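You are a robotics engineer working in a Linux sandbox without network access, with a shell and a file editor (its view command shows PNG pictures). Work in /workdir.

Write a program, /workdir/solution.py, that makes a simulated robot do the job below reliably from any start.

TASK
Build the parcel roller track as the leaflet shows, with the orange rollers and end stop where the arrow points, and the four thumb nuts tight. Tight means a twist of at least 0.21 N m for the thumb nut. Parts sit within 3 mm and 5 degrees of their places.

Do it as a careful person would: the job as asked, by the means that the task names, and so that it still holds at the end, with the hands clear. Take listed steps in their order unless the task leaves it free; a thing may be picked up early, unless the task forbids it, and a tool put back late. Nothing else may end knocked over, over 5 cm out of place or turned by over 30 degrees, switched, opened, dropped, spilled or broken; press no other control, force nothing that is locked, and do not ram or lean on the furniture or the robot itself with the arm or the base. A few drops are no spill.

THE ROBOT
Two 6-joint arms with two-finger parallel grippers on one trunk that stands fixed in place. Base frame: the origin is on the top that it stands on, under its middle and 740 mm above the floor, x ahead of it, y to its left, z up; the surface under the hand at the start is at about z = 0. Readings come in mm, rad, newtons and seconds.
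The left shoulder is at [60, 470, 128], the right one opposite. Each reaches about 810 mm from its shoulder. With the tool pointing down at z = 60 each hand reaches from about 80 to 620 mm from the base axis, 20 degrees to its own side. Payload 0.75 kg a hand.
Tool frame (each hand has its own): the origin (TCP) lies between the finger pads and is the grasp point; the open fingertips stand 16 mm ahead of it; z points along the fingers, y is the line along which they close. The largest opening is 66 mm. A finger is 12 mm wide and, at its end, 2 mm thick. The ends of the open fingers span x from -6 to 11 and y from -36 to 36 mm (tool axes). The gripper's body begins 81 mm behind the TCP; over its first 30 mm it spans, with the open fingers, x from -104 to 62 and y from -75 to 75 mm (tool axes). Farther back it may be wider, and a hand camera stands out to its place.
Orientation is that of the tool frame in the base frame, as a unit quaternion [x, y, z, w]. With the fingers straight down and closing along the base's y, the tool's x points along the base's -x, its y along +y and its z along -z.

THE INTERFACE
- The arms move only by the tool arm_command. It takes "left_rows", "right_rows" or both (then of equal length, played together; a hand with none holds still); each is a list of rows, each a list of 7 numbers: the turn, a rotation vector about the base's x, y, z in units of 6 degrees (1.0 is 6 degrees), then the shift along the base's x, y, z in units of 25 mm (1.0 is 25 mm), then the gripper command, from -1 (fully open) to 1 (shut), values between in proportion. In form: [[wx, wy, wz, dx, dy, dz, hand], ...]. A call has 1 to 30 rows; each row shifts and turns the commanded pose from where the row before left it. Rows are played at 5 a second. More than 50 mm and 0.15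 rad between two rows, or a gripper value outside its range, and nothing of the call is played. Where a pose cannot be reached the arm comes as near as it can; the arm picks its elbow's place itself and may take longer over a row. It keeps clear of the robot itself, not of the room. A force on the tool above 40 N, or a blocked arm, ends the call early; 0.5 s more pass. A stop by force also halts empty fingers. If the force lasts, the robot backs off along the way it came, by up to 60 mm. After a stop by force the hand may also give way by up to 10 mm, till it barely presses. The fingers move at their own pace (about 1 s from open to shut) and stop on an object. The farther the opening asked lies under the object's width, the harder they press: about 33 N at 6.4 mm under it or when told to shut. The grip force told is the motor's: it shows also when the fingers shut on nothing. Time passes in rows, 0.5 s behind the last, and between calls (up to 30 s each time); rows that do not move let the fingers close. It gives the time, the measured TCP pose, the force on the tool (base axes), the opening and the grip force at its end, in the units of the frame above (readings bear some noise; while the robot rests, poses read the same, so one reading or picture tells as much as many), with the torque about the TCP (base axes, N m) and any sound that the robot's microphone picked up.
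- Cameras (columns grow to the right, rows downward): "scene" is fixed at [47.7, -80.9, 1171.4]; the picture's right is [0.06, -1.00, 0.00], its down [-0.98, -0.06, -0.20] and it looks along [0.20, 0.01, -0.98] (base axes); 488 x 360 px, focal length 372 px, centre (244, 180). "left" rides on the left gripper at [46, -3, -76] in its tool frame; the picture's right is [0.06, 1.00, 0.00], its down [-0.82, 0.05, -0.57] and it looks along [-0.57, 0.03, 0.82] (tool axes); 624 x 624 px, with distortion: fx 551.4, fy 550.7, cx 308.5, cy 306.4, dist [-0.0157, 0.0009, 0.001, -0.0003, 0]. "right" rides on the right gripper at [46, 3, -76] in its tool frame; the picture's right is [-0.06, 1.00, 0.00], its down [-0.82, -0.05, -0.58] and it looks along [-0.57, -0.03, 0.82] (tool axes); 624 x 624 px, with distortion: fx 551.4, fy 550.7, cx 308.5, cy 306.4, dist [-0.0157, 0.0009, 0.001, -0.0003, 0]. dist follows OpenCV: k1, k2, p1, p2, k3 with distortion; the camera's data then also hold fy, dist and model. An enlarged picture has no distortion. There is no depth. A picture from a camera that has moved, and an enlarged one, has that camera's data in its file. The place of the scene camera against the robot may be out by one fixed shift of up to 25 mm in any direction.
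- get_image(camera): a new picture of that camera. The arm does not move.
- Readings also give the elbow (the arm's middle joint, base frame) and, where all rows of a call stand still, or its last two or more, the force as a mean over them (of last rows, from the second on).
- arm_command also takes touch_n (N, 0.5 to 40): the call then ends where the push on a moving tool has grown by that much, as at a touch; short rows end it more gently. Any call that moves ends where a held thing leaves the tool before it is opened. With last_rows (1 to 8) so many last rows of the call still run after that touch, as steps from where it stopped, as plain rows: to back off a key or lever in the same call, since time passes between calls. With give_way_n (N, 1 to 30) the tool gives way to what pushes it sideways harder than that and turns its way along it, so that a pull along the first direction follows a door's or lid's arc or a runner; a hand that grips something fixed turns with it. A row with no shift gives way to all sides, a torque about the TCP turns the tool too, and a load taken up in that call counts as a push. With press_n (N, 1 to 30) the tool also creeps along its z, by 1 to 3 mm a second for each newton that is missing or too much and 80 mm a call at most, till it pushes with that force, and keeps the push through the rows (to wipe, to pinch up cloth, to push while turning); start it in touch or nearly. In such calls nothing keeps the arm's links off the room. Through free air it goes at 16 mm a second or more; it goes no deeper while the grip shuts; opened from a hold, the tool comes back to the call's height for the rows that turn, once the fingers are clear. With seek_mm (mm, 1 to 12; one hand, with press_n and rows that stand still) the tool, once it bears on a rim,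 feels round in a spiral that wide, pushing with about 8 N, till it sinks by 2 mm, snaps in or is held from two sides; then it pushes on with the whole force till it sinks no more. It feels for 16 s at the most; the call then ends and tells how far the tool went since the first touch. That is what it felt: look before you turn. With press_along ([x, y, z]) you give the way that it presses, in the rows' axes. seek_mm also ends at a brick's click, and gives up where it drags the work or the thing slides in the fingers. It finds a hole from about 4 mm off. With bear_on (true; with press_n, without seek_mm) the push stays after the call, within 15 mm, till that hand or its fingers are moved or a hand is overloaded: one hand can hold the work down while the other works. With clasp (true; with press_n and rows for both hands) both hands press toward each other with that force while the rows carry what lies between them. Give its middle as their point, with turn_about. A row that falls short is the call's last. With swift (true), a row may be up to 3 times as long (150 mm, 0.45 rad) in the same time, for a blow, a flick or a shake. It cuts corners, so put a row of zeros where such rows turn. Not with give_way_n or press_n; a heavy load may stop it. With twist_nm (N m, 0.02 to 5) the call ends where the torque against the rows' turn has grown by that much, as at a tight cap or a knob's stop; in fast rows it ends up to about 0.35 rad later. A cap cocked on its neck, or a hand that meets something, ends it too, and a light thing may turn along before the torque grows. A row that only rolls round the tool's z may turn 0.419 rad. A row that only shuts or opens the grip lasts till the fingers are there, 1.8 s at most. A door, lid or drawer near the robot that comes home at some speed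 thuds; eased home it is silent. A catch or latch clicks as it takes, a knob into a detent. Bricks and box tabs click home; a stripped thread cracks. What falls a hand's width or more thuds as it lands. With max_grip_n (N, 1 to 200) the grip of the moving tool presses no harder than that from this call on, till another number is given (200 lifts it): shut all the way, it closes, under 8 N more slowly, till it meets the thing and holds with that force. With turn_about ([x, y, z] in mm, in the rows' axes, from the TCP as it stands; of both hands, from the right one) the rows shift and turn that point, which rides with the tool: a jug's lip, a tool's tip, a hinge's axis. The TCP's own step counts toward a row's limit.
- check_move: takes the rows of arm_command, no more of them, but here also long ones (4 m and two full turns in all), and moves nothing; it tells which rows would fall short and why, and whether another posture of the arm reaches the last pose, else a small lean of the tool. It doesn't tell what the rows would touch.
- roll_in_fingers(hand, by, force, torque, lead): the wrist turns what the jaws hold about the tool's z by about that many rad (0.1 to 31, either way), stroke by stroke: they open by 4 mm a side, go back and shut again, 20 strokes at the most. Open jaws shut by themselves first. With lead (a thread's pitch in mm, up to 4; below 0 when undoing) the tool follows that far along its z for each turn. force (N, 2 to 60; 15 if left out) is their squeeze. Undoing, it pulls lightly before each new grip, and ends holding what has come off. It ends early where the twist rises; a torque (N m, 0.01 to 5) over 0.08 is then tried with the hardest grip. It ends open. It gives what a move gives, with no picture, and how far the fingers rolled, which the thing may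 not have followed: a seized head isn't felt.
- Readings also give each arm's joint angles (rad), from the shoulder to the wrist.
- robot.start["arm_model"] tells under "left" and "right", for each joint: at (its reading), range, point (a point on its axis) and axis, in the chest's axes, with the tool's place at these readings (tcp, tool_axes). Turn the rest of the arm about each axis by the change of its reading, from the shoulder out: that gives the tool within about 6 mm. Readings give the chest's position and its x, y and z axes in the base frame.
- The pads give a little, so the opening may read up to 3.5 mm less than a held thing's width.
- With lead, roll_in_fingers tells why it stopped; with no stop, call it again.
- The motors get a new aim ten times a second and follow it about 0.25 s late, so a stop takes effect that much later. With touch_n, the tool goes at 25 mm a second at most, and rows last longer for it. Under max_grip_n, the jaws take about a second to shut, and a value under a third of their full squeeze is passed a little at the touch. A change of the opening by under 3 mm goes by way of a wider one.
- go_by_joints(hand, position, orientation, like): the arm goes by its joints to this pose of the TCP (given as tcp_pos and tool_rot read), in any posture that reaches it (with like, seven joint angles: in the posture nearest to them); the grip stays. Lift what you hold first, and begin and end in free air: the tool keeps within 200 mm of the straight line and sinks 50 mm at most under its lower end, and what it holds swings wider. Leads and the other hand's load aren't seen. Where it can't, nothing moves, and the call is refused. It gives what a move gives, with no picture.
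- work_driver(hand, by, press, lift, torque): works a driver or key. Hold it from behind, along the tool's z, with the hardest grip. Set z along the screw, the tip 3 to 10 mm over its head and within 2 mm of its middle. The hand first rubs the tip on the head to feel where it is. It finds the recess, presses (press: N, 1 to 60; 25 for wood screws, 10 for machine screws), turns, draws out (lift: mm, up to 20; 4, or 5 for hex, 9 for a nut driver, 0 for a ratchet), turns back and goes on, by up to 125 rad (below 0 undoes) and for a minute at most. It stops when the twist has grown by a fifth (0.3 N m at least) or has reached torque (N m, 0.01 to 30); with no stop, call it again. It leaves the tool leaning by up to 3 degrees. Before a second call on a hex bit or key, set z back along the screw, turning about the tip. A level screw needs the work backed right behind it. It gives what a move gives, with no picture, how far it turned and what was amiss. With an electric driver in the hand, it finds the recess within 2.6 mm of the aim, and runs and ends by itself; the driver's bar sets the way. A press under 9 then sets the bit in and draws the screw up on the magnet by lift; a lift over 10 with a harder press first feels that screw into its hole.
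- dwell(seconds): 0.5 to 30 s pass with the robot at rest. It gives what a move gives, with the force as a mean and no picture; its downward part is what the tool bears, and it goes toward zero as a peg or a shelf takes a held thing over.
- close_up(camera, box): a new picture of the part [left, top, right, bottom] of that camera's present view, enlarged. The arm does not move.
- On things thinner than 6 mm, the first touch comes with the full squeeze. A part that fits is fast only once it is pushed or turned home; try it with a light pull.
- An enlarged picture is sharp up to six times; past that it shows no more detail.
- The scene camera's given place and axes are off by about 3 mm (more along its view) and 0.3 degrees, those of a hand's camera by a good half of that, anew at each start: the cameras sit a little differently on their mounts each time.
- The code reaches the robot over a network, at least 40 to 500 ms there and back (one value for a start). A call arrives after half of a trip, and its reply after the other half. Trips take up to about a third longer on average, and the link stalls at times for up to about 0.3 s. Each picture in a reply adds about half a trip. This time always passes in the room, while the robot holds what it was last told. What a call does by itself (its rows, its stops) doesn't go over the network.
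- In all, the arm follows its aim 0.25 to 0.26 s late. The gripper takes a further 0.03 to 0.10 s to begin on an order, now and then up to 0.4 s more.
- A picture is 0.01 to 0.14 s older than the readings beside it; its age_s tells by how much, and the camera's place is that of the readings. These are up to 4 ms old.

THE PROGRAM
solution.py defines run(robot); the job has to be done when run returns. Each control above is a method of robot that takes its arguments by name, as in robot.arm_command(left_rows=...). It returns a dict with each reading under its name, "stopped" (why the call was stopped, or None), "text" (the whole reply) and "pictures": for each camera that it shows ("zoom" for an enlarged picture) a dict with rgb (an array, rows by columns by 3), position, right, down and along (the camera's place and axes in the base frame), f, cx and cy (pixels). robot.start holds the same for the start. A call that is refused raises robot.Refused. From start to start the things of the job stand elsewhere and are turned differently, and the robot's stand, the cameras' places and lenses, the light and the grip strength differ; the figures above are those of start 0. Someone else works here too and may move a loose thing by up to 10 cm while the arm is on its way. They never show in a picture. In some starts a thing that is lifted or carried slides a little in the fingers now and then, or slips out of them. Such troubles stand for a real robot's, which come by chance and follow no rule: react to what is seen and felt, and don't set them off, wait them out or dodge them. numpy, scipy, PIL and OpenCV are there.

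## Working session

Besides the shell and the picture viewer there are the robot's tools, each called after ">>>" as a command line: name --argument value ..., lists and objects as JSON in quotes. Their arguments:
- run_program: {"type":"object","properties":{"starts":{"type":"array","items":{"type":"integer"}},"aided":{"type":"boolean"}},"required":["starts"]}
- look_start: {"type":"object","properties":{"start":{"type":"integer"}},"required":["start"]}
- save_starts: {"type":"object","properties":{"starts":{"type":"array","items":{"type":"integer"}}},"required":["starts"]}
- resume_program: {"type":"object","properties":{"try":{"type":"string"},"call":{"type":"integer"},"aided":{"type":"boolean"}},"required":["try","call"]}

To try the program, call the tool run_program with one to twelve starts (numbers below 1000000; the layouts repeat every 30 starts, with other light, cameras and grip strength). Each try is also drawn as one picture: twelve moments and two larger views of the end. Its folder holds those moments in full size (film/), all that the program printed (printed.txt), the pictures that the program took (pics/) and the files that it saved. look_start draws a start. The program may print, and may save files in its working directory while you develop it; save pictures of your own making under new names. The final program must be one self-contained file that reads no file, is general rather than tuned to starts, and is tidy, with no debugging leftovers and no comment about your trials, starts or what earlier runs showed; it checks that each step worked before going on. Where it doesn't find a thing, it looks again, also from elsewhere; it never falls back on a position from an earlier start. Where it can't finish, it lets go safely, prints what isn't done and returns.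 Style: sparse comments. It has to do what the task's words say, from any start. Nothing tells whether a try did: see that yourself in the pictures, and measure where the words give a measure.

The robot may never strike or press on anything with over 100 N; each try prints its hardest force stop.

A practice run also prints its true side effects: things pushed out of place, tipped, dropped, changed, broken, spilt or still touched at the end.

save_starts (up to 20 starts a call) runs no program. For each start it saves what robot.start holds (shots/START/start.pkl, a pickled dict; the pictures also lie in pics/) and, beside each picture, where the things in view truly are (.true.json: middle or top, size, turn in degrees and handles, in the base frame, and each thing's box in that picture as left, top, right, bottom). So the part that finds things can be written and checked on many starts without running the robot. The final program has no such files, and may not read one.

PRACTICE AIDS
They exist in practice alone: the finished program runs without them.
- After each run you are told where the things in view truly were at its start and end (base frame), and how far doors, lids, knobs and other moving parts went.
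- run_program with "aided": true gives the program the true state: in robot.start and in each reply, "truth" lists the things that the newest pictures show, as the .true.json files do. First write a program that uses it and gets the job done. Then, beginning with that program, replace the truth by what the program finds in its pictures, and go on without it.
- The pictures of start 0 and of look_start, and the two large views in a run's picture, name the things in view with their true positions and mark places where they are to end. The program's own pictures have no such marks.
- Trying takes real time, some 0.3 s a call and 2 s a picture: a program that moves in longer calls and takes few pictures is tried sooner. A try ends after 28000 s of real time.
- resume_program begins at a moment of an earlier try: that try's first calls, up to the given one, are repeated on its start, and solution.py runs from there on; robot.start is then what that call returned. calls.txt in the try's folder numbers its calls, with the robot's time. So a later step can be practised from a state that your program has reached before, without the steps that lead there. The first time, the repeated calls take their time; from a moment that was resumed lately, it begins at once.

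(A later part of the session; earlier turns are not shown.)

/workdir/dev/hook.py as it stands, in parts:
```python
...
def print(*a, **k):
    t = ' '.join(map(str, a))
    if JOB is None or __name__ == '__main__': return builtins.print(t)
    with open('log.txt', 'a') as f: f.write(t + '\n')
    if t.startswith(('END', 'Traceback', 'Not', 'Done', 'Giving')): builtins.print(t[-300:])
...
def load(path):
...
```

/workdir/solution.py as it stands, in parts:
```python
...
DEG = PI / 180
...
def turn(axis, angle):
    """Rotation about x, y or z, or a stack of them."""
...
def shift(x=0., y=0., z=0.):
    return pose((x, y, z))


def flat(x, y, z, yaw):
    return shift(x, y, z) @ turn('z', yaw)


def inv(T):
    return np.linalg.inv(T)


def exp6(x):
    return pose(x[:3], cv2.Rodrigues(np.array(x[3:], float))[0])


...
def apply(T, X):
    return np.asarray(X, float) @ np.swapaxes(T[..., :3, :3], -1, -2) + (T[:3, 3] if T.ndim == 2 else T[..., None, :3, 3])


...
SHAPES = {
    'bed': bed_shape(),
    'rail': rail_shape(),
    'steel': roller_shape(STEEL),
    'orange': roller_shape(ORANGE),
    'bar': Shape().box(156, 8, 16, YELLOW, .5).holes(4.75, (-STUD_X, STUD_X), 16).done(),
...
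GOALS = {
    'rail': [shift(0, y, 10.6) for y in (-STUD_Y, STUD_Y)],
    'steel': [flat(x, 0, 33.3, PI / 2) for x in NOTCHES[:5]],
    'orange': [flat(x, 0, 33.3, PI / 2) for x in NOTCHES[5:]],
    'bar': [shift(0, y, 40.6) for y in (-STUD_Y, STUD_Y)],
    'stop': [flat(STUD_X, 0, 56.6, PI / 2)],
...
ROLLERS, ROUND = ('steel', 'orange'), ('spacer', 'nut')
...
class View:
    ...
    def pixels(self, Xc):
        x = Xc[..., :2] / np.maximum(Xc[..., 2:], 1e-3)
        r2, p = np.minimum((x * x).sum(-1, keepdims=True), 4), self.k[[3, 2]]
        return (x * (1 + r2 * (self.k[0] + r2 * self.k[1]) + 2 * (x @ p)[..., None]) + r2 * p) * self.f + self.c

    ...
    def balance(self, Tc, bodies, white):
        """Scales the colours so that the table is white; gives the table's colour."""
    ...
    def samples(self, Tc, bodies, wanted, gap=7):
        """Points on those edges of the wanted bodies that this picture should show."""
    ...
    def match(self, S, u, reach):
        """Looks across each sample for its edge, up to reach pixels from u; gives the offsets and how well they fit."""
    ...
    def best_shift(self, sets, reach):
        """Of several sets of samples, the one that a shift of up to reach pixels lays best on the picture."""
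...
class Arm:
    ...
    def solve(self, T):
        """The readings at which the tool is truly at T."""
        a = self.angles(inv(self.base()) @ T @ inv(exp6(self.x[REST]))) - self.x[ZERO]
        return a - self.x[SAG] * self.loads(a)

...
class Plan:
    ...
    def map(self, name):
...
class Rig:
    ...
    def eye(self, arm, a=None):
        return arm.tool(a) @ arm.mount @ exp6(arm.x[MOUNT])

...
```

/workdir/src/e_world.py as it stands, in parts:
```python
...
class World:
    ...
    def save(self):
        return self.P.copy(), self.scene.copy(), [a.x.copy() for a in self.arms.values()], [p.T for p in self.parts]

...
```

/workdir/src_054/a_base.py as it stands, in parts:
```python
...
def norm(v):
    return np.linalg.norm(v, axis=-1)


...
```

View /workdir/dev/end_0.png

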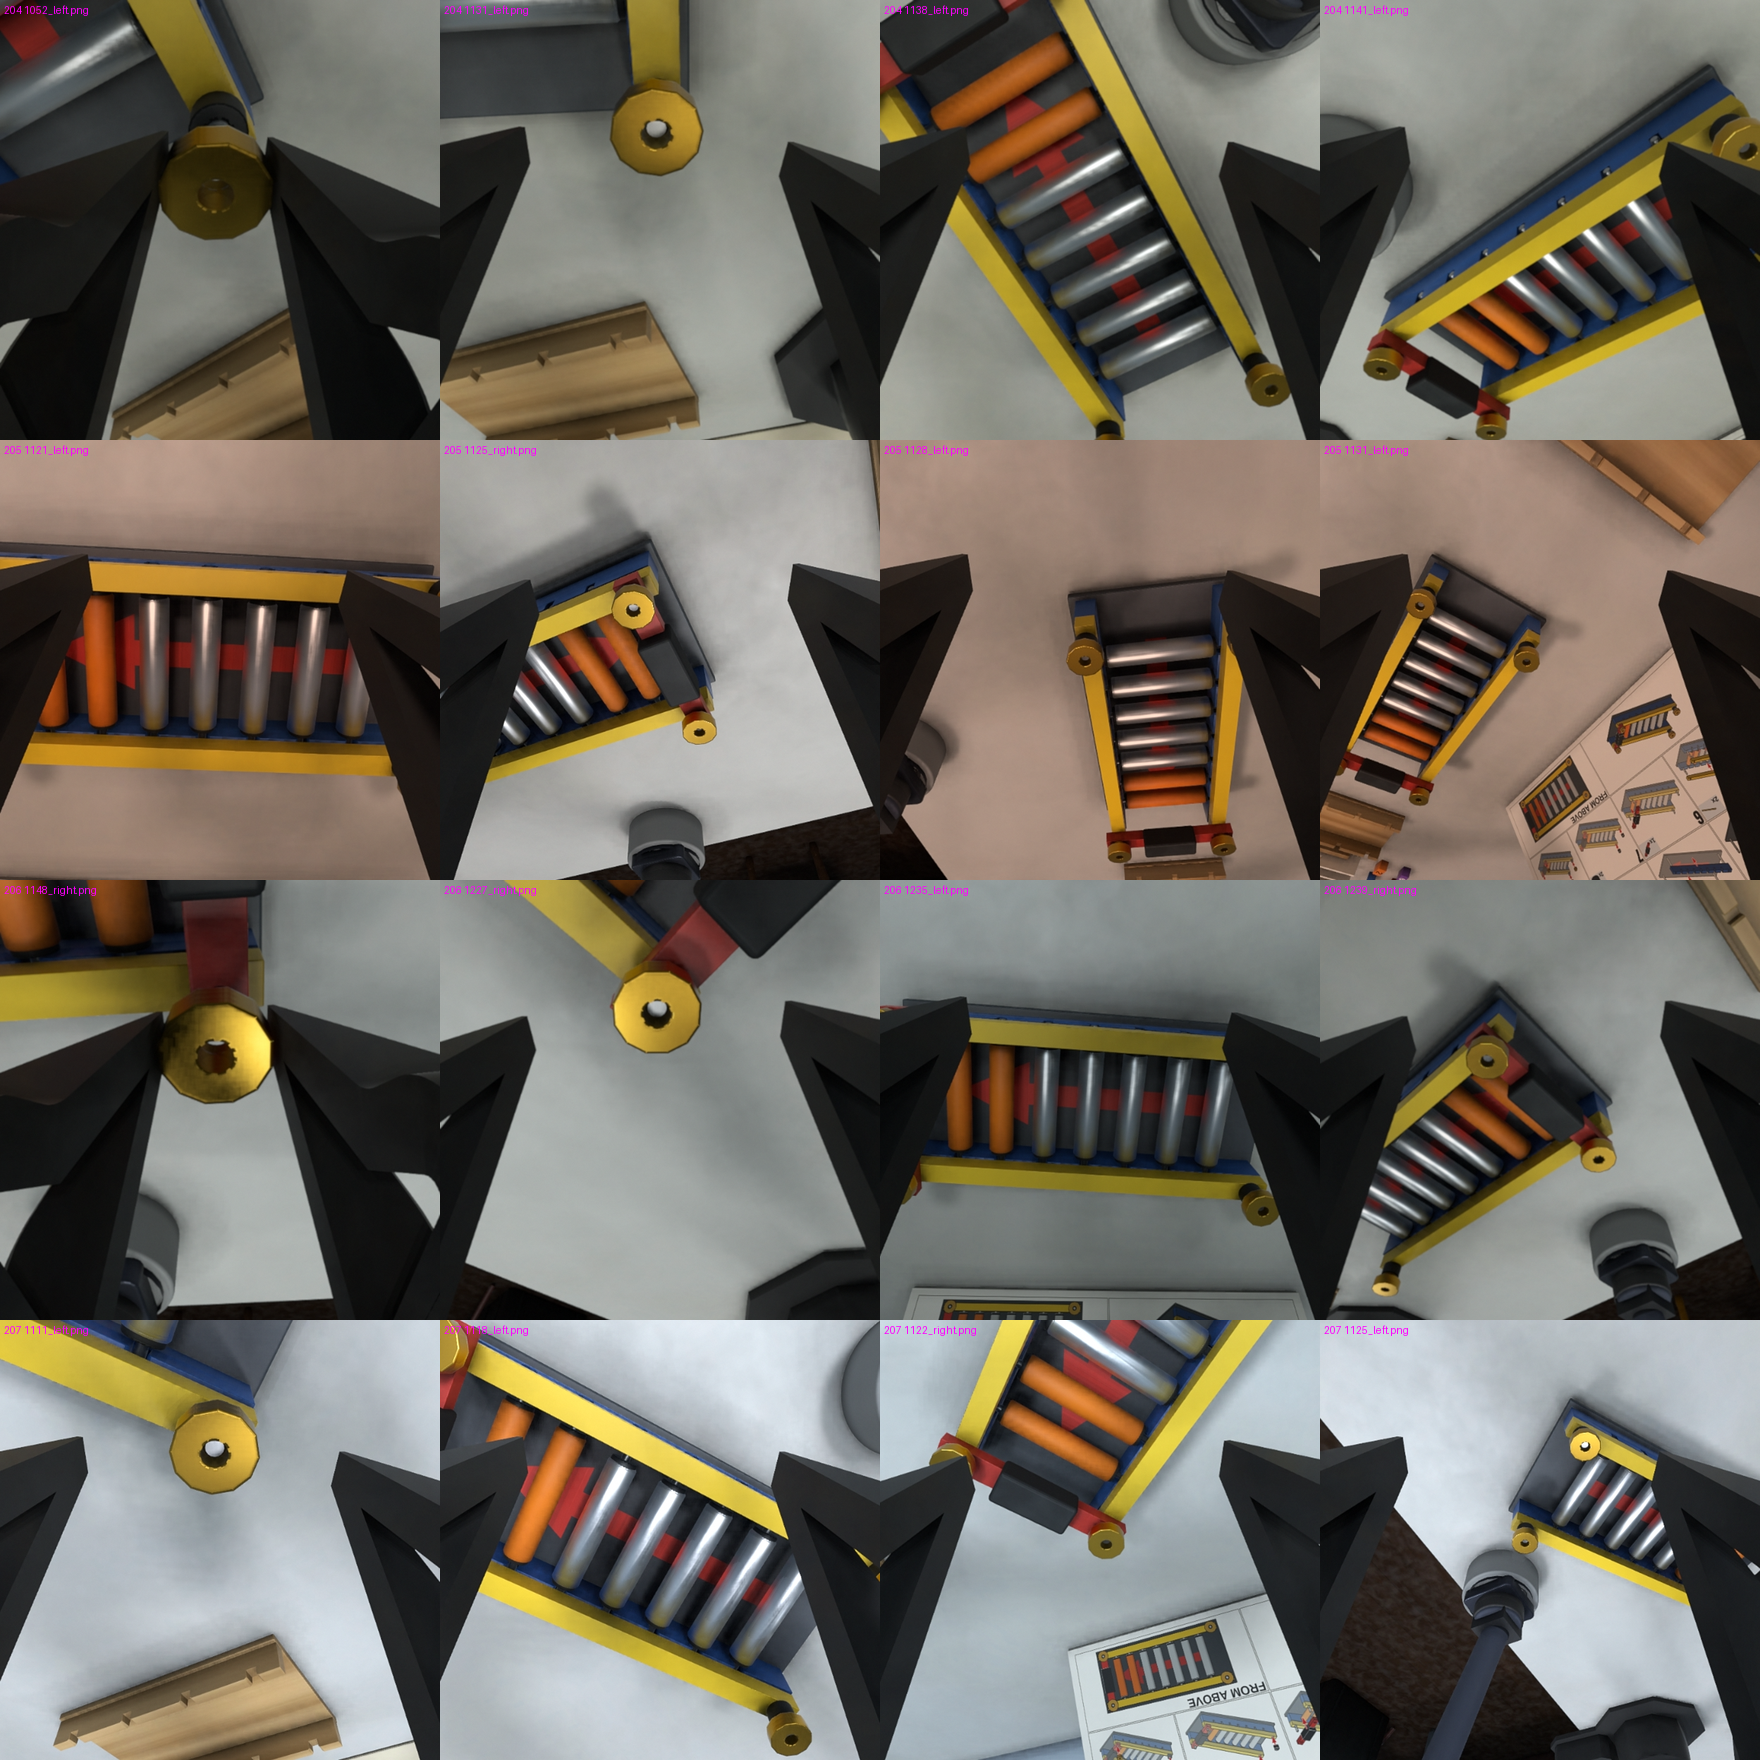

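View /workdir/dev/end_1.png

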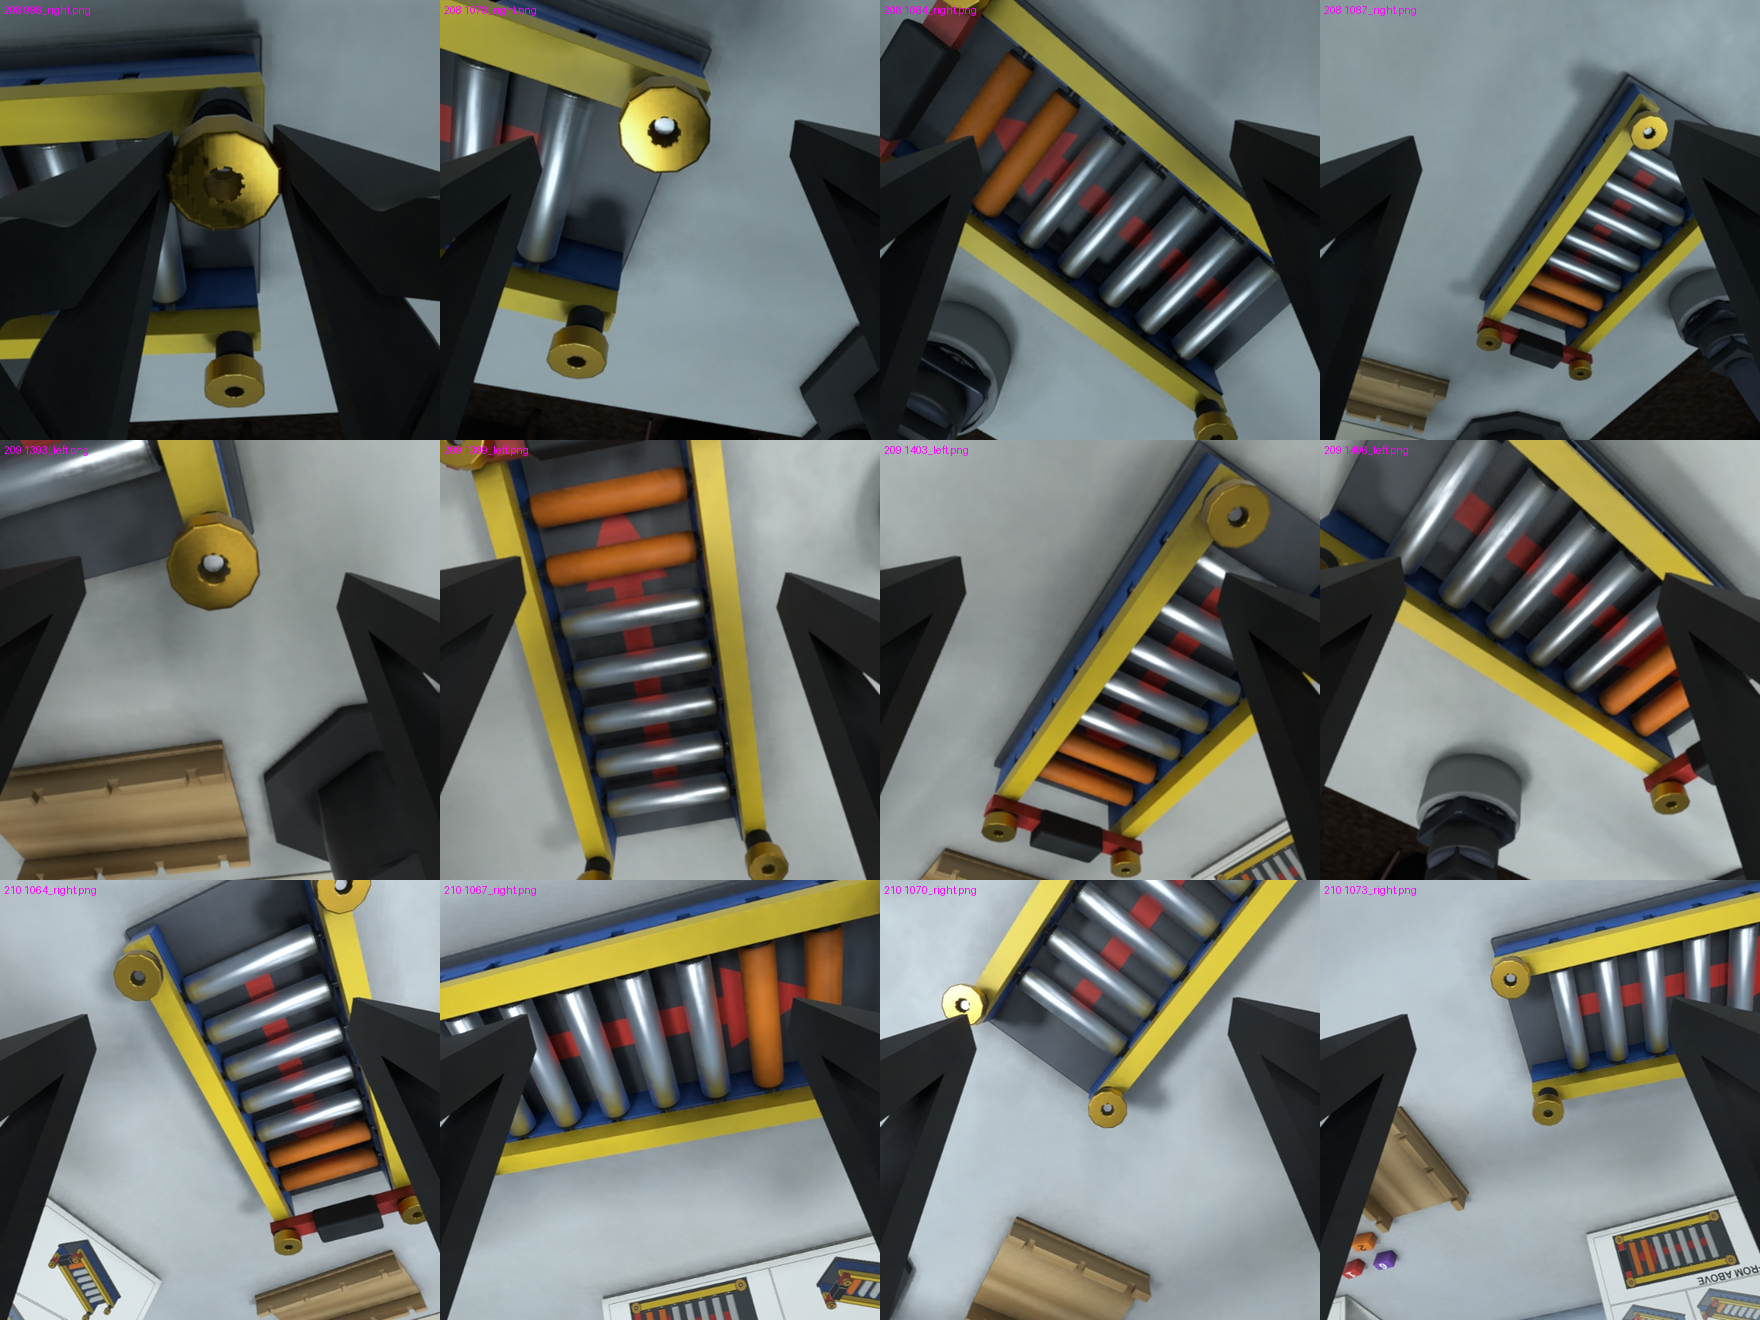

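View /workdir/dev/end_2.png

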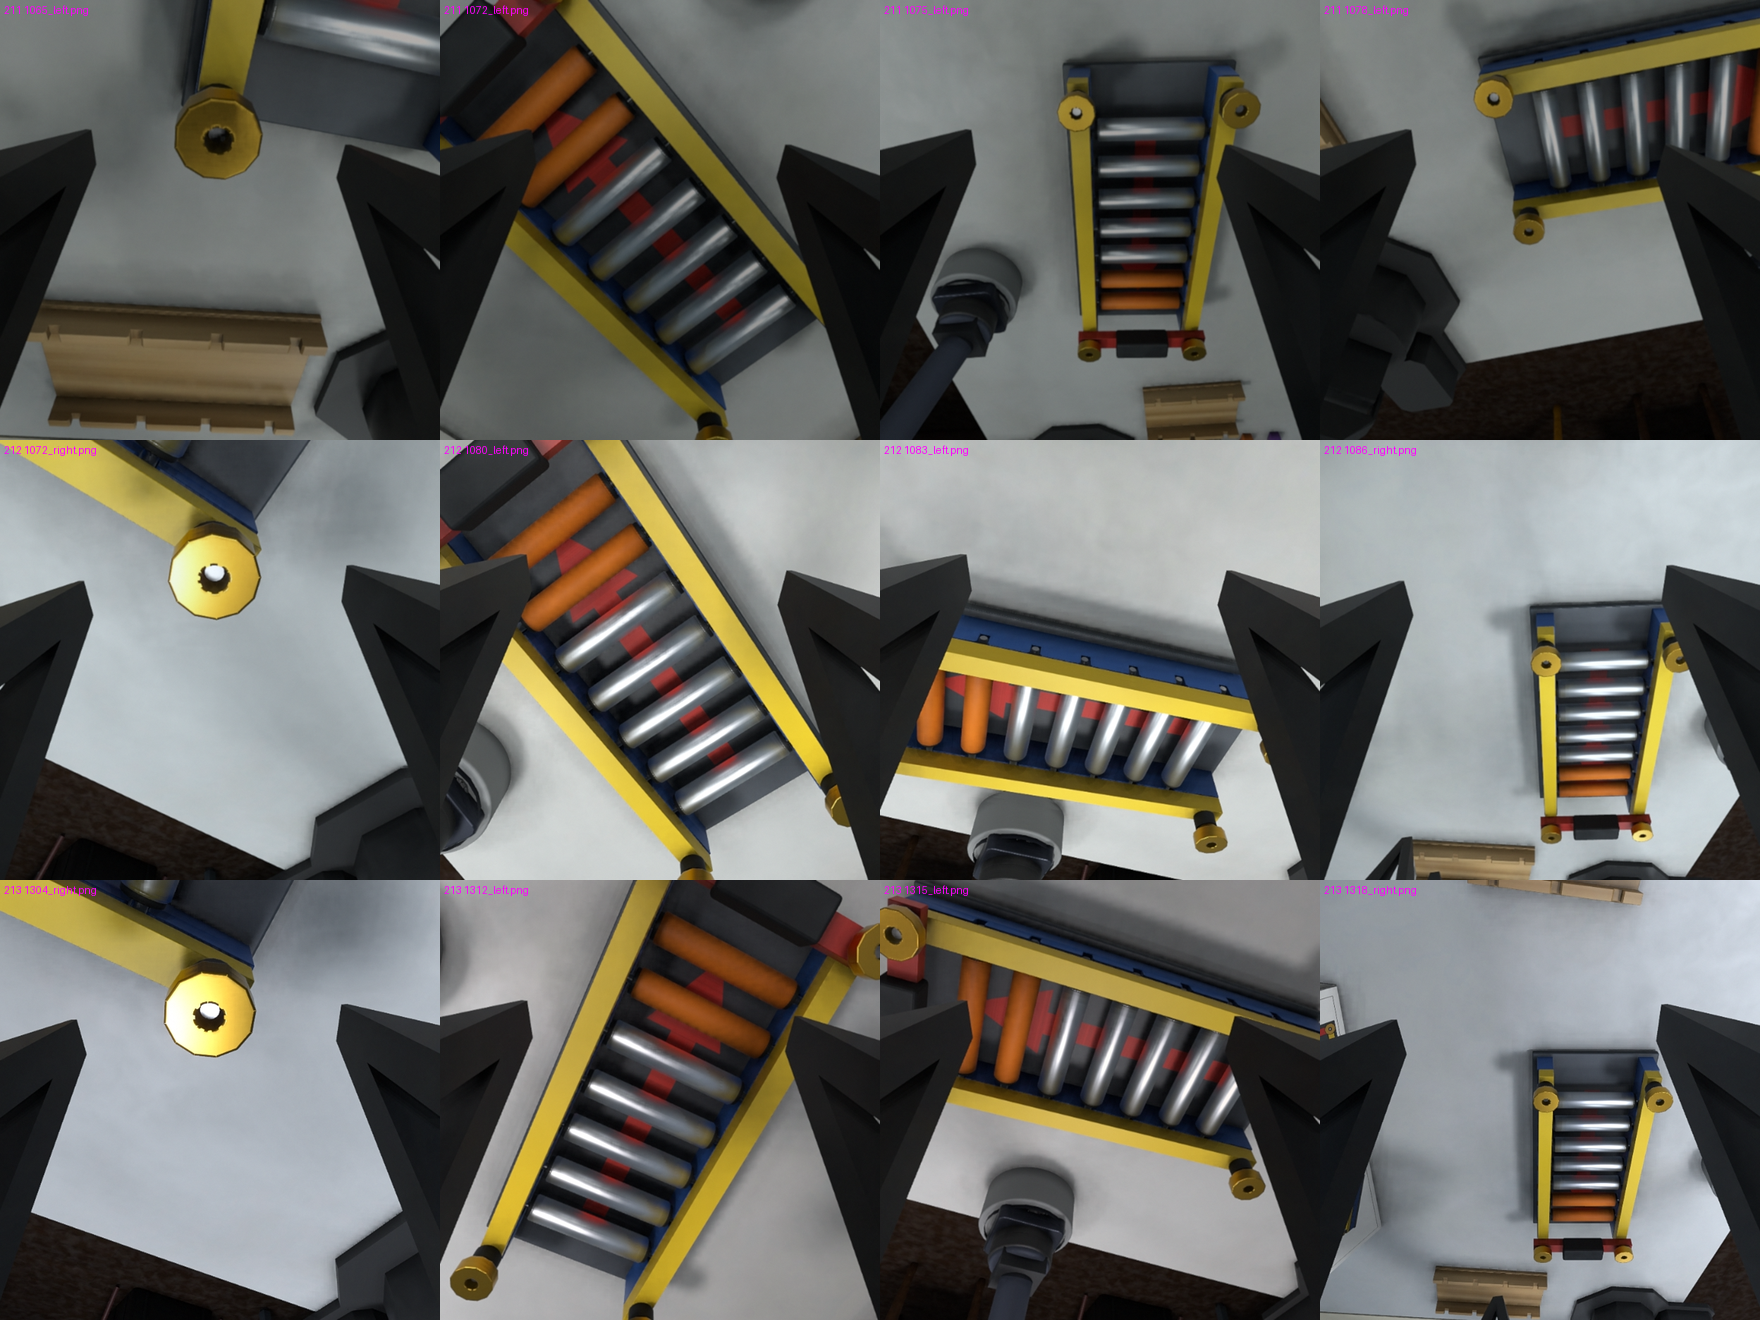

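```bash
cd /workdir; cat > dev/endcheck.py <<'E'
import numpy as np
R={204:((188,33,-107),[(131,51),(246,15),(130,50),(246,15),(173,186),(146,-104),(219,137),(186,34),(197,68),(175,0),(208,103),(164,-35),(154,-69),(88,-85)]),
205:((301,11,-90),[(360,11),(361,10),(241,152),(242,10),(242,11),(360,152),(301,-131),(302,47),(301,-25),(300,119),(300,10),(301,82),(301,-61),(302,-97),(240,152)]),
206:((264,43,-92),[(324,42),(323,42),(327,183),(205,45),(204,45),(260,-98),(265,152),(262,44),(264,79),(262,8),(265,116),(261,-29),(260,-64),(208,187),(328,184)]),
207:((217,10,-54.5),[(266,44),(266,45),(85,91),(168,-26),(167,-25),(183,161),(299,-106),(177,68),(240,-18),(155,97),(218,10),(196,38),(259,-50),(280,-79),(183,160)]),
208:((186,-28,88),[(127,-27),(247,-31),(240,-173),(245,-31),(126,-26),(191,114),(184,-65),(182,-137),(187,7),(183,-100),(185,-28),(189,79),(188,43),(132,116),(251,111)]),
209:((229,86,-86),[(289,90),(288,90),(170,82),(170,81),(159,223),(240,-56),(227,121),(230,50),(221,194),(228,87),(224,157),(233,15),(236,-22),(180,-60)]),
210:((217,6,80),[(159,17),(159,16),(276,-4),(277,-4),(134,-123),(241,147),(219,7),(200,-101),(225,42),(206,-65),(213,-29),(237,113),(231,77),(301,135),(183,156)]),
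211:((204,79,-96),[(264,73),(264,72),(159,226),(145,85),(145,86),(279,213),(190,-63),(216,187),(205,79),(212,150),(202,44),(208,115),(198,7),(193,-29)]),
212:((194,13,98.3),[(252,23),(253,21),(155,-135),(135,4),(173,154),(195,14),(210,-93),(200,-22),(205,-57),(190,50),(179,120),(184,85),(114,145),(233,162)]),
213:((224,6,96.3),[(283,13),(283,12),(181,-142),(165,-1),(165,0),(208,148),(220,42),(236,-102),(228,-30),(232,-66),(224,5),(211,113),(217,78),(149,140),(268,154)])}
G=np.array([(0,60),(0,-60),(142,0)]+[(36*k,0) for k in range(-3,4)]+[(x,y) for x in(-142,142) for y in(-60,60)])
for s,((x,y,a),P) in R.items():
    a=np.radians(a);M=np.array([[np.cos(a),np.sin(a)],[-np.sin(a),np.cos(a)]])
    Q=(np.array(P)-[x,y])@M.T
    print(s,np.linalg.norm(Q[:,None]-G,axis=2).min(1).max().round(1))
E
python3 dev/endcheck.py; sed -n 1,400p src/h_rig.py | grep -n -A32 "def send"; head -c 600 runs/056_start208/calls.txt; grep -n -i "force\|stop" runs/056_start208/calls.txt | head
python3 - <<'E'
import glob,os
from PIL import Image,ImageDraw
d='/workdir/runs/056_start209'
ps=sorted(glob.glob(d+'/pics/*.png'),key=lambda p:int(os.path.basename(p).split('_')[0]))
print(' '.join(os.path.basename(p)[:-4].replace('_left','L').replace('_right','R').replace('_scene','S').replace('_zoom','z') for p in ps))
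E
```

```text
204 3.1
205 1.4
206 3.0
207 2.5
208 1.5
209 1.5
210 2.3
211 1.9
212 1.9
213 1.2
31:    def send(self, arm, rows, **options):
32-        for i in range(0, len(rows), 30):
33-            part = [[*map(float, row), arm.squeeze] for row in rows[i:i + 30]]
34-            try:
35-                reply = self.call('arm_command', **{arm.name + '_rows': part}, **options)
36-            except Trouble:
37-                arm.drive.resume()
38-                raise
39-            for each in self.arms:
40-                each.read(reply)
41-            if reply['stopped'] or 'press_n' in options:
42-                arm.drive.resume()
43-            if reply['stopped'] and options:
44-                break
45-            if reply['stopped']:
46-                raise Trouble('the %s arm %s' % (arm.name, reply['stopped']))
47-        return reply
48-
49-    def play(self, arm, path, touching=False):
50-        """Leads the arm through postures, allowing for its joints' friction and sag."""
51-        drive, start = arm.drive, arm.a
52-        rows, sliding = [], np.zeros(6)
53-        for last, a in zip([start, *path], path):
54-            sliding = np.clip(sliding + (a - last) / .001, -1, 1)
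55-            T = drive.aim(a, sliding)
56-            rows.append(np.r_[log6(T @ inv(drive.command))[3:] / (6 * DEG), (T - drive.command)[:3, 3] / 25])
57-            drive.command = T
58-        self.send(arm, rows)
59-        error = log6(inv(arm.tool(path[-1])) @ arm.tool())
60-        if norm(error[:3]) > 25 or norm(error[3:]) > .12:
61-            drive.resume()
62-            raise Trouble('the %s arm fell short' % arm.name)
63-        if not touching:
1 4.4 s arm_command
2 11.3 s arm_command
3 13.8 s arm_command
4 14.2 s close_up
5 14.7 s close_up
6 15.3 s close_up
7 15.8 s close_up
8 16.4 s close_up
9 17.0 s close_up
10 17.5 s close_up
11 18.1 s close_up
12 18.6 s close_up
13 19.2 s get_image
14 29.3 s arm_command
15 31.6 s arm_command
16 31.9 s get_image
17 36.5 s arm_command
18 36.9 s get_image
19 40.3 s arm_command
20 40.7 s get_image
21 43.9 s arm_command
22 44.3 s get_image
23 47.1 s arm_command
24 47.5 s get_image
25 52.7 s arm_command
26 53.1 s get_image
27 56.0 s arm_command
28 56.3 s get_image
29 61.7 s arm_command
30 68.8 s arm_c000S 000L 000R 004z 005z 006z 007z 008z 009z 010z 011z 012z 013S 017L 020L 022L 025L 027L 030L 033L 040R 042R 045R 047R 050R 052R 055R 060R 061S 064R 065S 073R 082L 083R 090L 091R 094L 095R 097L 098R 103L 104R 107L 108R 120R 124L 125S 128L 129S 134L 144z 145L 152z 153L 157z 158L 163z 164L 175L 178R 181R 187R 196z 197R 203z 204R 208z 209R 214z 215R 219z 220R 238z 239R 241z 242R 246z 247R 251z 252R 260R 263R 266R 273R 277z 278R 289z 290R 297R 300L 303L 308L 320z 321L 328z 329L 335L 341L 344L 349L 355z 356L 362z 363L 369L 374L 377L 383L 389z 390L 398z 399L 406L 411L 414L 419L 426z 427L 432z 433L 440L 443R 446R 452R 462z 463R 468z 469R 475R 480R 481S 484R 485S 491R 499L 500R 502L 503R 506L 507R 514L 515R 524L 525R 528L 529R 533L 534R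 539L 540R 547R 550L 551S 554L 555S 560L 572z 573z 574z 575z 576z 577z 578z 579z 580z 581S 585L 588L 591L 594L 595S 598L 599S 619L 624z 625L 633z 634L 637z 638L 645L 648L 651L 657L 666z 667L 675z 676L 679z 680L 684L 689L 692L 698L 703z 704L 709z 710L 713z 714L 719L 725L 728L 733L 738z 739L 745z 746L 749z 750L 754L 759L 762L 767L 780z 781z 782z 783z 784z 785z 786z 787z 788z 789S 793L 796L 799L 802L 805L 829L 831L 836R 839R 848L 849R 853R 861R 865L 868L 890L 898z 899L 983L 988L 991L 996L 1004z 1005L 1013z 1014L 1116L 1119R 1122R 1128R 1134z 1135R 1145z 1146R 1149z 1150R 1164z 1165R 1167z 1168R 1170z 1171R 1173z 1174R 1186z 1187R 1196z 1197R 1199z 1200R 1204z 1205R 1207z 1208R 1293R 1298L 1301L 1306L 1313z 1314L 1393L 1399L 1403L 1406L
```

```bash
cd /workdir; cat >> dev/endcheck.py <<'E'
print('bed pose taken from the true nut/spacer/stop places, within the rounding of its listed pose')
for s,((x,y,a0),P) in R.items():
    P=np.array(P,float);best=None
    for da in np.linspace(-.5,.5,21):
      for dx in np.linspace(-.5,.5,5):
        for dy in np.linspace(-.5,.5,5):
            a=np.radians(round(a0)+da);M=np.array([[np.cos(a),np.sin(a)],[-np.sin(a),np.cos(a)]])
            Q=(P-[x+dx,y+dy])@M.T; D=np.linalg.norm(Q[:,None]-G,axis=2); e=D.min(1); k=D.argmin(1)
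            c=(e[(k>=10)|(k==2)]**2).sum()
            if best is None or c<best[0]: best=(c,da,e.max().round(1),G[k[e.argmax()]],(Q-G[k])[e.argmax()].round(1))
    print(s,*best[1:])
E
python3 dev/endcheck.py | tail -11
python3 - <<'E'
from PIL import Image,ImageDraw
d='/workdir/runs/056_start209/pics/'
ns=['239_right','252_right','260_right','560_left','585_left','588_left','767_left','793_left','796_left','805_left','836_right','853_right']
S=Image.new('RGB',(4*360,3*360))
for i,n in enumerate(ns):
    im=Image.open(d+n+'.png').convert('RGB').resize((360,360));ImageDraw.Draw(im).text((4,4),n,fill=(255,0,255));S.paste(im,(i%4*360,i//4*360))
S.save('/workdir/dev/s209.png')
E
```

```text
bed pose taken from the true nut/spacer/stop places, within the rounding of its listed pose
204 -0.3 3.0 [36  0] [-1.1 -2.7]
205 0.15000000000000002 1.4 [-36   0] [-0.5  1.3]
206 0.4 1.8 [-108    0] [-0.5 -1.8]
207 -0.5 2.9 [36  0] [0.4 2.9]
208 -0.3 1.7 [ 0 60] [-1.1 -1.2]
209 0.20000000000000007 2.1 [36  0] [-0.3 -2.1]
210 0.10000000000000009 2.0 [-36   0] [ 0.5 -1.9]
211 0.10000000000000009 1.8 [36  0] [-1.4  1.1]
212 0.25 1.7 [36  0] [ 0.7 -1.5]
213 0.5 1.5 [  0 -60] [-0.9  1.2]
```

View /workdir/dev/s209.png

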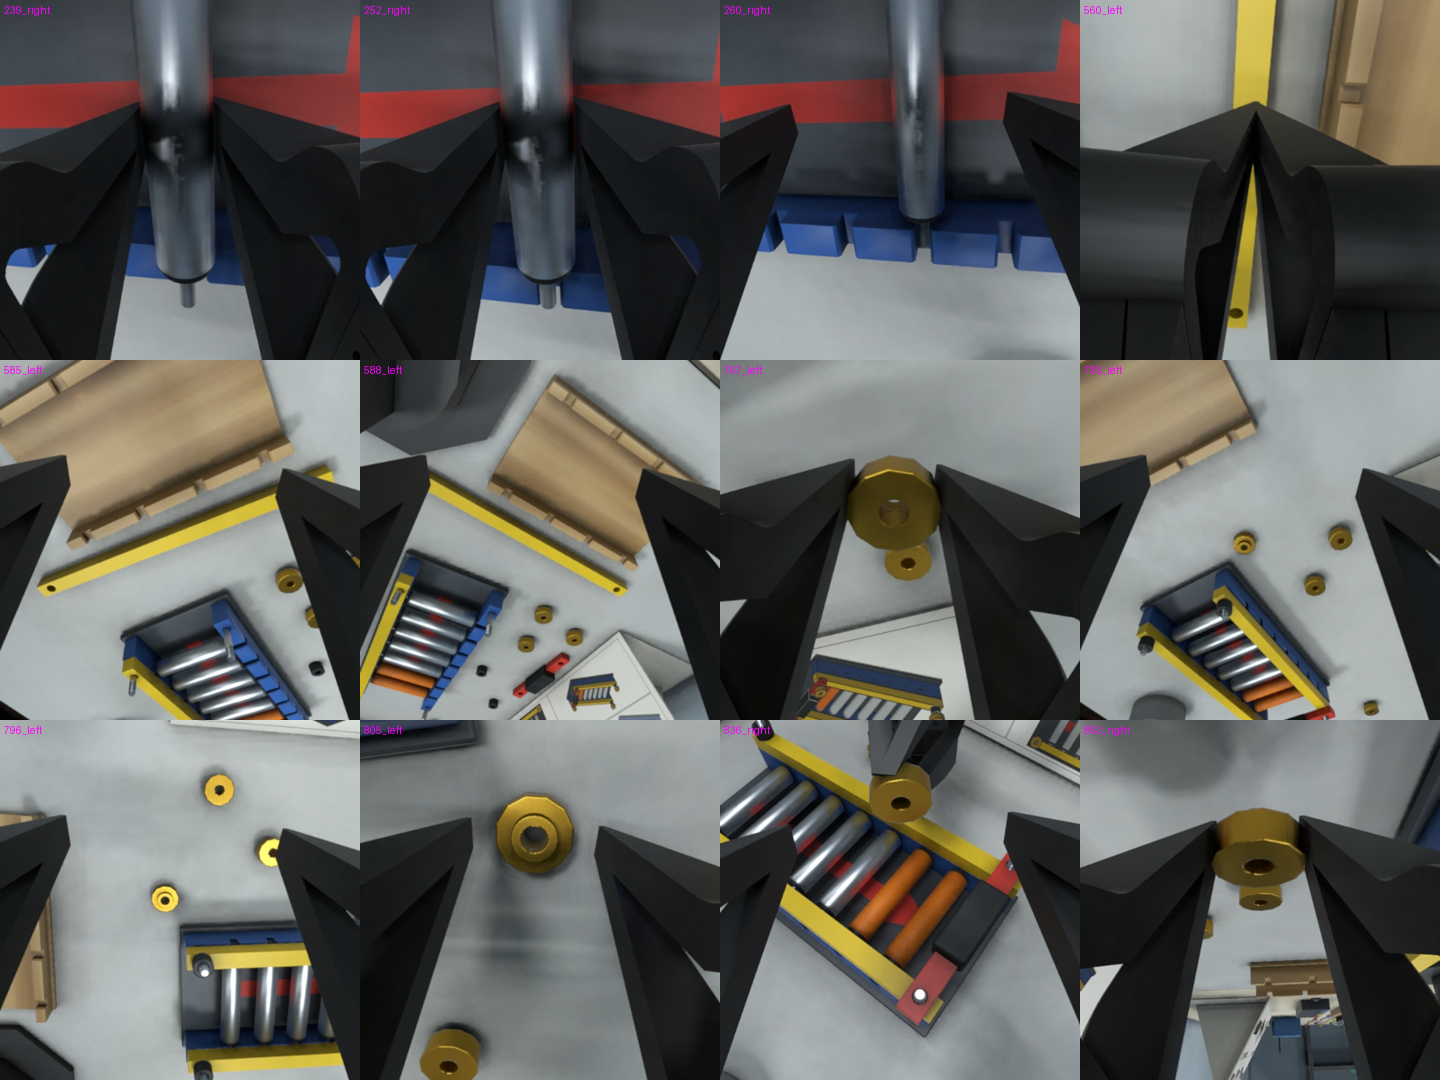

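```bash
cd /workdir; cat runs/055_start204/pics/1138_left.json | head -c 700; echo; cat > dev/measure.py <<'E'
import sys,glob,os,json
sys.path.insert(0,'/workdir')
from solution import *
from PIL import Image
BED={204:(188,33,-107.3),205:(301,11,-90),206:(264,43,-91.6),207:(217,10,-54.5),208:(186,-28,87.8),209:(229,86,-86),210:(217,6,80),211:(204,79,-96),212:(194,13,98.3),213:(224,6,96.3)}
kinds=['bed']+[k for k in GOALS for g in GOALS[k]]
G0=[np.eye(4)]+[g for k in GOALS for g in GOALS[k]]
def run1(s):
    d=glob.glob('runs/05[56]_start%d'%s)[0]
    ps=sorted([p for p in glob.glob(d+'/pics/*.png') if 'left' in p or 'right' in p],key=lambda p:int(os.path.basename(p).split('_')[0]))
    n=[int(os.path.basename(p).split('_')[0]) for p in ps]
    k=max(i for i in range(1,len(n)) if n[i]-n[i-1]>40)
    B=flat(BED[s][0],BED[s][1],0,BED[s][2]*DEG)
    views=[];cams=[]
    for p in ps[k+1:]:
        j=json.load(open(p[:-3]+'json'));j['rgb']=np.array(Image.open(p).convert('RGB'))
        v=View('left',j);bodies=[(SHAPES[a],B@g) for a,g in zip(kinds,G0)]
        v.balance(v.given,bodies,None)
        want=[i for i,a in enumerate(kinds) if a in('bar','stop','orange','rail','steel','nut')]
        opts=[v.given@turn('z',r*DEG)@shift(z=dz) for r in range(-8,9,2) for dz in(-12,0,12)]
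        sc,i,du=v.best_shift([v.samples(T,bodies,want) for T in opts],90)
        cams.append(opts[i]@exp6([0,0,0,du[1]/v.f[1],-du[0]/v.f[0],0]));views.append(v)
    D=np.zeros((len(kinds),6));nv=len(views)
    prior=np.array([[1e-3]*3+[1e-6]*3 if a=='bed' else [.2,.2,.5,.002,.002,1.] if a=='nut' else [3,3,.3,.002,.002,.02] for a in kinds])
    for it,reach in enumerate([16,12,10,8,6,5,4,4,3,3,3,2.5,2.5,2.5]):
        free=it>3
        bodies=[(SHAPES[a],B@g@exp6(x)) for a,g,x in zip(kinds,G0,D)]
        N=6*nv+6*len(kinds);H=np.zeros((N,N));b=np.zeros(N);stats=[]
        pr=np.r_[np.tile([30,30,30,.1,.1,.1],nv),(prior*(1 if free else 1e-3)).ravel()]
        H+=np.diag(1/pr**2);b[6*nv:]-=D.ravel()/pr[6*nv:]**2
        for vi,(v,Tc) in enumerate(zip(views,cams)):
            S=v.samples(Tc,bodies,[i for i,a in enumerate(kinds) if a!='nut' or True],4)
            r,fit=v.match(S,S['u'],np.full(len(S['u']),float(reach)))
            Tb=np.array([T for _,T in bodies])[S['body']]
            def px(Tc,e):
                X=apply(exp6(e),S['X']);W=np.einsum('nij,nj->ni',Tb[:,:3,:3],X)+Tb[:,:3,3]
                return (v.pixels(apply(inv(Tc),W))*S['n']).sum(1)
            base=px(Tc,np.zeros(6));J=np.zeros((len(r),N));h=[.01]*3+[1e-5]*3
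            for a in range(6):
                e=np.zeros(6);e[a]=h[a]
                J[:,6*vi+a]=(px(Tc@exp6(e),np.zeros(6))-base)/h[a]
                J[np.arange(len(r)),6*nv+6*S['body']+a]=(px(Tc,e)-base)/h[a]
            w=fit/(1+(r/(.45*reach))**2)**2*.25
            H+=(J.T*w)@J;b+=(J.T*w)@r;stats.append(((fit>0)&(abs(r)<1.2)).mean().round(2))
        x=np.linalg.solve(H,b)
        cams=[T@exp6(x[6*i:6*i+6]) for i,T in enumerate(cams)];D+=x[6*nv:].reshape(-1,6)
    sd=np.sqrt(np.diag(inv(H)))[6*nv:].reshape(-1,6)
    print(s,'views',stats)
    print('   ',' '.join('%s(%.1f,%.1f|±%.1f)'%(a[:3],*(g[:3,:3]@x[:3])[:2],e[:2].max()) for a,g,x,e in zip(kinds,G0,D,sd) if a not in('bed','nut')))
    print('    worst %.1f mm, worst turn %.1f deg'%(max(norm(x[:3]) for x in D),max(abs(x[5])/DEG for a,x in zip(kinds,D) if a not in ROUND)))
for s in map(int,sys.argv[1:]): run1(s)
E
timeout 500 python3 dev/measure.py 204 207 206 205 208 209 210 211 212 213
```

```text
{"position": [123.1, -23.9, 287.1], "right": [-0.6974, 0.716, 0.0321], "down": [0.6887, 0.657, 0.3067], "along": [0.1985, 0.236, -0.9513], "f": 551.4, "cx": 308.5, "cy": 306.4, "fy": 550.7, "dist": [-0.0157, 0.0009, 0.001, -0.0003, 0], "model": "radial", "age_s": 0.05}
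204 views [np.float64(0.82), np.float64(0.85)]
    rai(-0.6,0.3|±0.3) rai(-0.8,0.6|±0.4) ste(0.0,-2.0|±0.3) ste(-1.2,-2.1|±0.3) ste(-0.4,-2.1|±0.3) ste(-0.8,-2.1|±0.2) ste(-1.3,-2.1|±0.2) ora(-0.7,-2.1|±0.3) ora(-0.5,-2.1|±0.3) bar(0.7,-0.5|±0.3) bar(0.4,0.6|±1.2) sto(0.9,0.7|±0.3) spa(-0.2,0.1|±0.4) spa(-0.3,0.4|±0.8)
    worst 2.5 mm, worst turn 0.1 deg
207 views [np.float64(0.75), np.float64(0.82), np.float64(0.55)]
    rai(1.0,-1.1|±0.6) rai(1.1,0.0|±0.4) ste(1.3,-1.2|±0.4) ste(1.1,0.3|±0.4) ste(1.0,-1.1|±0.4) ste(0.6,0.3|±0.3) ste(0.2,1.7|±0.3) ora(1.0,-0.7|±0.3) ora(0.4,-0.4|±0.3) bar(0.1,-0.7|±0.9) bar(0.4,0.5|±0.4) sto(0.2,-0.8|±0.3) spa(0.4,-0.6|±0.8) spa(-0.4,-0.1|±0.6)
    worst 1.8 mm, worst turn 0.4 deg
206 views [np.float64(0.71), np.float64(0.73)]
    rai(0.1,0.8|±0.5) rai(0.0,-0.3|±0.4) ste(-0.1,-1.9|±0.6) ste(-0.1,-1.8|±0.6) ste(0.6,-1.3|±0.6) ste(-0.2,-2.1|±0.5) ste(-0.2,-1.5|±0.6) ora(0.3,-1.5|±0.6) ora(-0.4,-1.9|±0.6) bar(0.5,0.4|±0.5) bar(0.5,-0.5|±0.4) sto(-0.4,0.2|±0.3) spa(-0.5,-0.2|±1.2) spa(0.6,-0.4|±0.9)
    worst 2.1 mm, worst turn 0.2 deg
205 views [np.float64(0.65), np.float64(0.62), np.float64(0.75), np.float64(0.79)]
    rai(-0.2,0.5|±0.5) rai(-0.7,-0.4|±0.3) ste(-0.7,-0.3|±0.3) ste(-0.2,0.2|±0.3) ste(-0.5,0.5|±0.3) ste(-0.2,-0.8|±0.3) ste(-1.1,0.1|±0.4) ora(-0.5,-0.5|±0.4) ora(-1.2,0.8|±0.4) bar(-0.9,0.6|±0.4) bar(0.2,0.1|±0.4) sto(-0.2,-0.4|±0.3) spa(0.4,0.4|±0.7) spa(-0.1,-0.4|±0.5)
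    worst 1.4 mm, worst turn 0.4 deg
208 views [np.float64(0.73), np.float64(0.78)]
    rai(-0.1,1.7|±0.5) rai(-0.3,-0.6|±0.4) ste(0.2,-1.1|±0.4) ste(0.3,-0.5|±0.4) ste(-0.7,-0.1|±0.4) ste(0.2,0.1|±0.4) ste(-1.0,0.2|±0.4) ora(-0.2,0.6|±0.4) ora(-0.5,0.6|±1.0) bar(0.3,-0.8|±0.6) bar(0.1,0.5|±0.8) sto(0.2,0.7|±0.4) spa(0.1,0.4|±1.1) spa(-0.6,0.2|±0.7)
    worst 1.7 mm, worst turn 0.5 deg
209 views [np.float64(0.87), np.float64(0.8), np.float64(0.71)]
    rai(-0.8,0.7|±0.3) rai(-0.0,0.4|±0.6) ste(-0.7,-0.5|±0.3) ste(0.1,0.0|±0.3) ste(0.1,0.4|±0.3) ste(-1.0,-1.3|±0.2) ste(-0.9,-1.6|±0.2) ora(-1.0,-1.6|±0.2) ora(-0.1,-1.6|±0.2) bar(0.3,0.5|±0.3) bar(0.6,-0.6|±1.5) sto(0.6,0.5|±0.3) spa(0.1,0.0|±0.5) spa(-0.5,-0.4|±0.6)
    worst 1.9 mm, worst turn 0.4 deg
210 views [np.float64(0.76), np.float64(0.79), np.float64(0.65), np.float64(0.87), np.float64(0.78)]
    rai(0.8,0.4|±0.3) rai(0.6,-1.1|±0.3) ste(0.3,-1.6|±0.2) ste(0.3,-1.6|±0.2) ste(0.7,-1.7|±0.2) ste(1.0,-1.6|±0.3) ste(0.9,-1.5|±0.2) ora(0.5,-1.8|±0.3) ora(0.4,-1.1|±0.4) bar(0.9,-0.4|±0.4) bar(0.2,-0.8|±0.5) sto(0.9,0.3|±0.4) spa(0.5,0.2|±0.6) spa(0.6,0.0|±0.5)
    worst 1.9 mm, worst turn 0.3 deg
211 views [np.float64(0.74), np.float64(0.79), np.float64(0.77)]
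    rai(-0.3,0.3|±0.6) rai(-0.1,-0.1|±0.4) ste(-0.6,0.6|±0.3) ste(0.1,0.5|±0.3) ste(-0.2,0.3|±0.3) ste(-0.7,0.7|±0.4) ste(-1.0,0.9|±0.4) ora(-0.2,0.6|±0.5) ora(-0.2,0.8|±0.4) bar(-0.4,0.1|±0.4) bar(0.9,0.5|±0.3) sto(-0.0,0.9|±0.4) spa(-0.2,-0.3|±0.8) spa(0.4,0.7|±0.5)
    worst 1.3 mm, worst turn 0.2 deg
212 views [np.float64(0.81), np.float64(0.79), np.float64(0.86)]
    rai(0.4,0.4|±0.4) rai(-0.2,-0.3|±0.4) ste(0.3,-1.4|±0.3) ste(0.5,-1.5|±0.3) ste(0.5,-1.4|±0.3) ste(0.6,-1.4|±0.3) ste(0.4,-1.6|±0.3) ora(0.6,-1.6|±0.3) ora(0.1,-1.7|±0.7) bar(-0.6,0.4|±0.6) bar(-0.5,-0.4|±0.4) sto(0.8,-0.1|±0.4) spa(0.4,-0.6|±0.5) spa(0.5,0.3|±0.4)
    worst 1.7 mm, worst turn 0.4 deg
213 views [np.float64(0.8), np.float64(0.74), np.float64(0.9)]
    rai(0.1,0.2|±0.4) rai(0.1,-0.4|±0.5) ste(-0.0,-0.1|±0.3) ste(-0.1,-0.6|±0.3) ste(-0.1,0.3|±0.3) ste(-0.6,-0.0|±0.2) ste(0.1,0.0|±0.2) ora(0.3,-0.7|±0.2) ora(-0.6,0.9|±0.2) bar(-0.3,0.6|±0.7) bar(0.8,-0.6|±0.5) sto(0.8,-0.4|±0.3) spa(0.1,-0.3|±0.5) spa(-0.0,-0.4|±0.4)
    worst 1.1 mm, worst turn 0.2 deg
```

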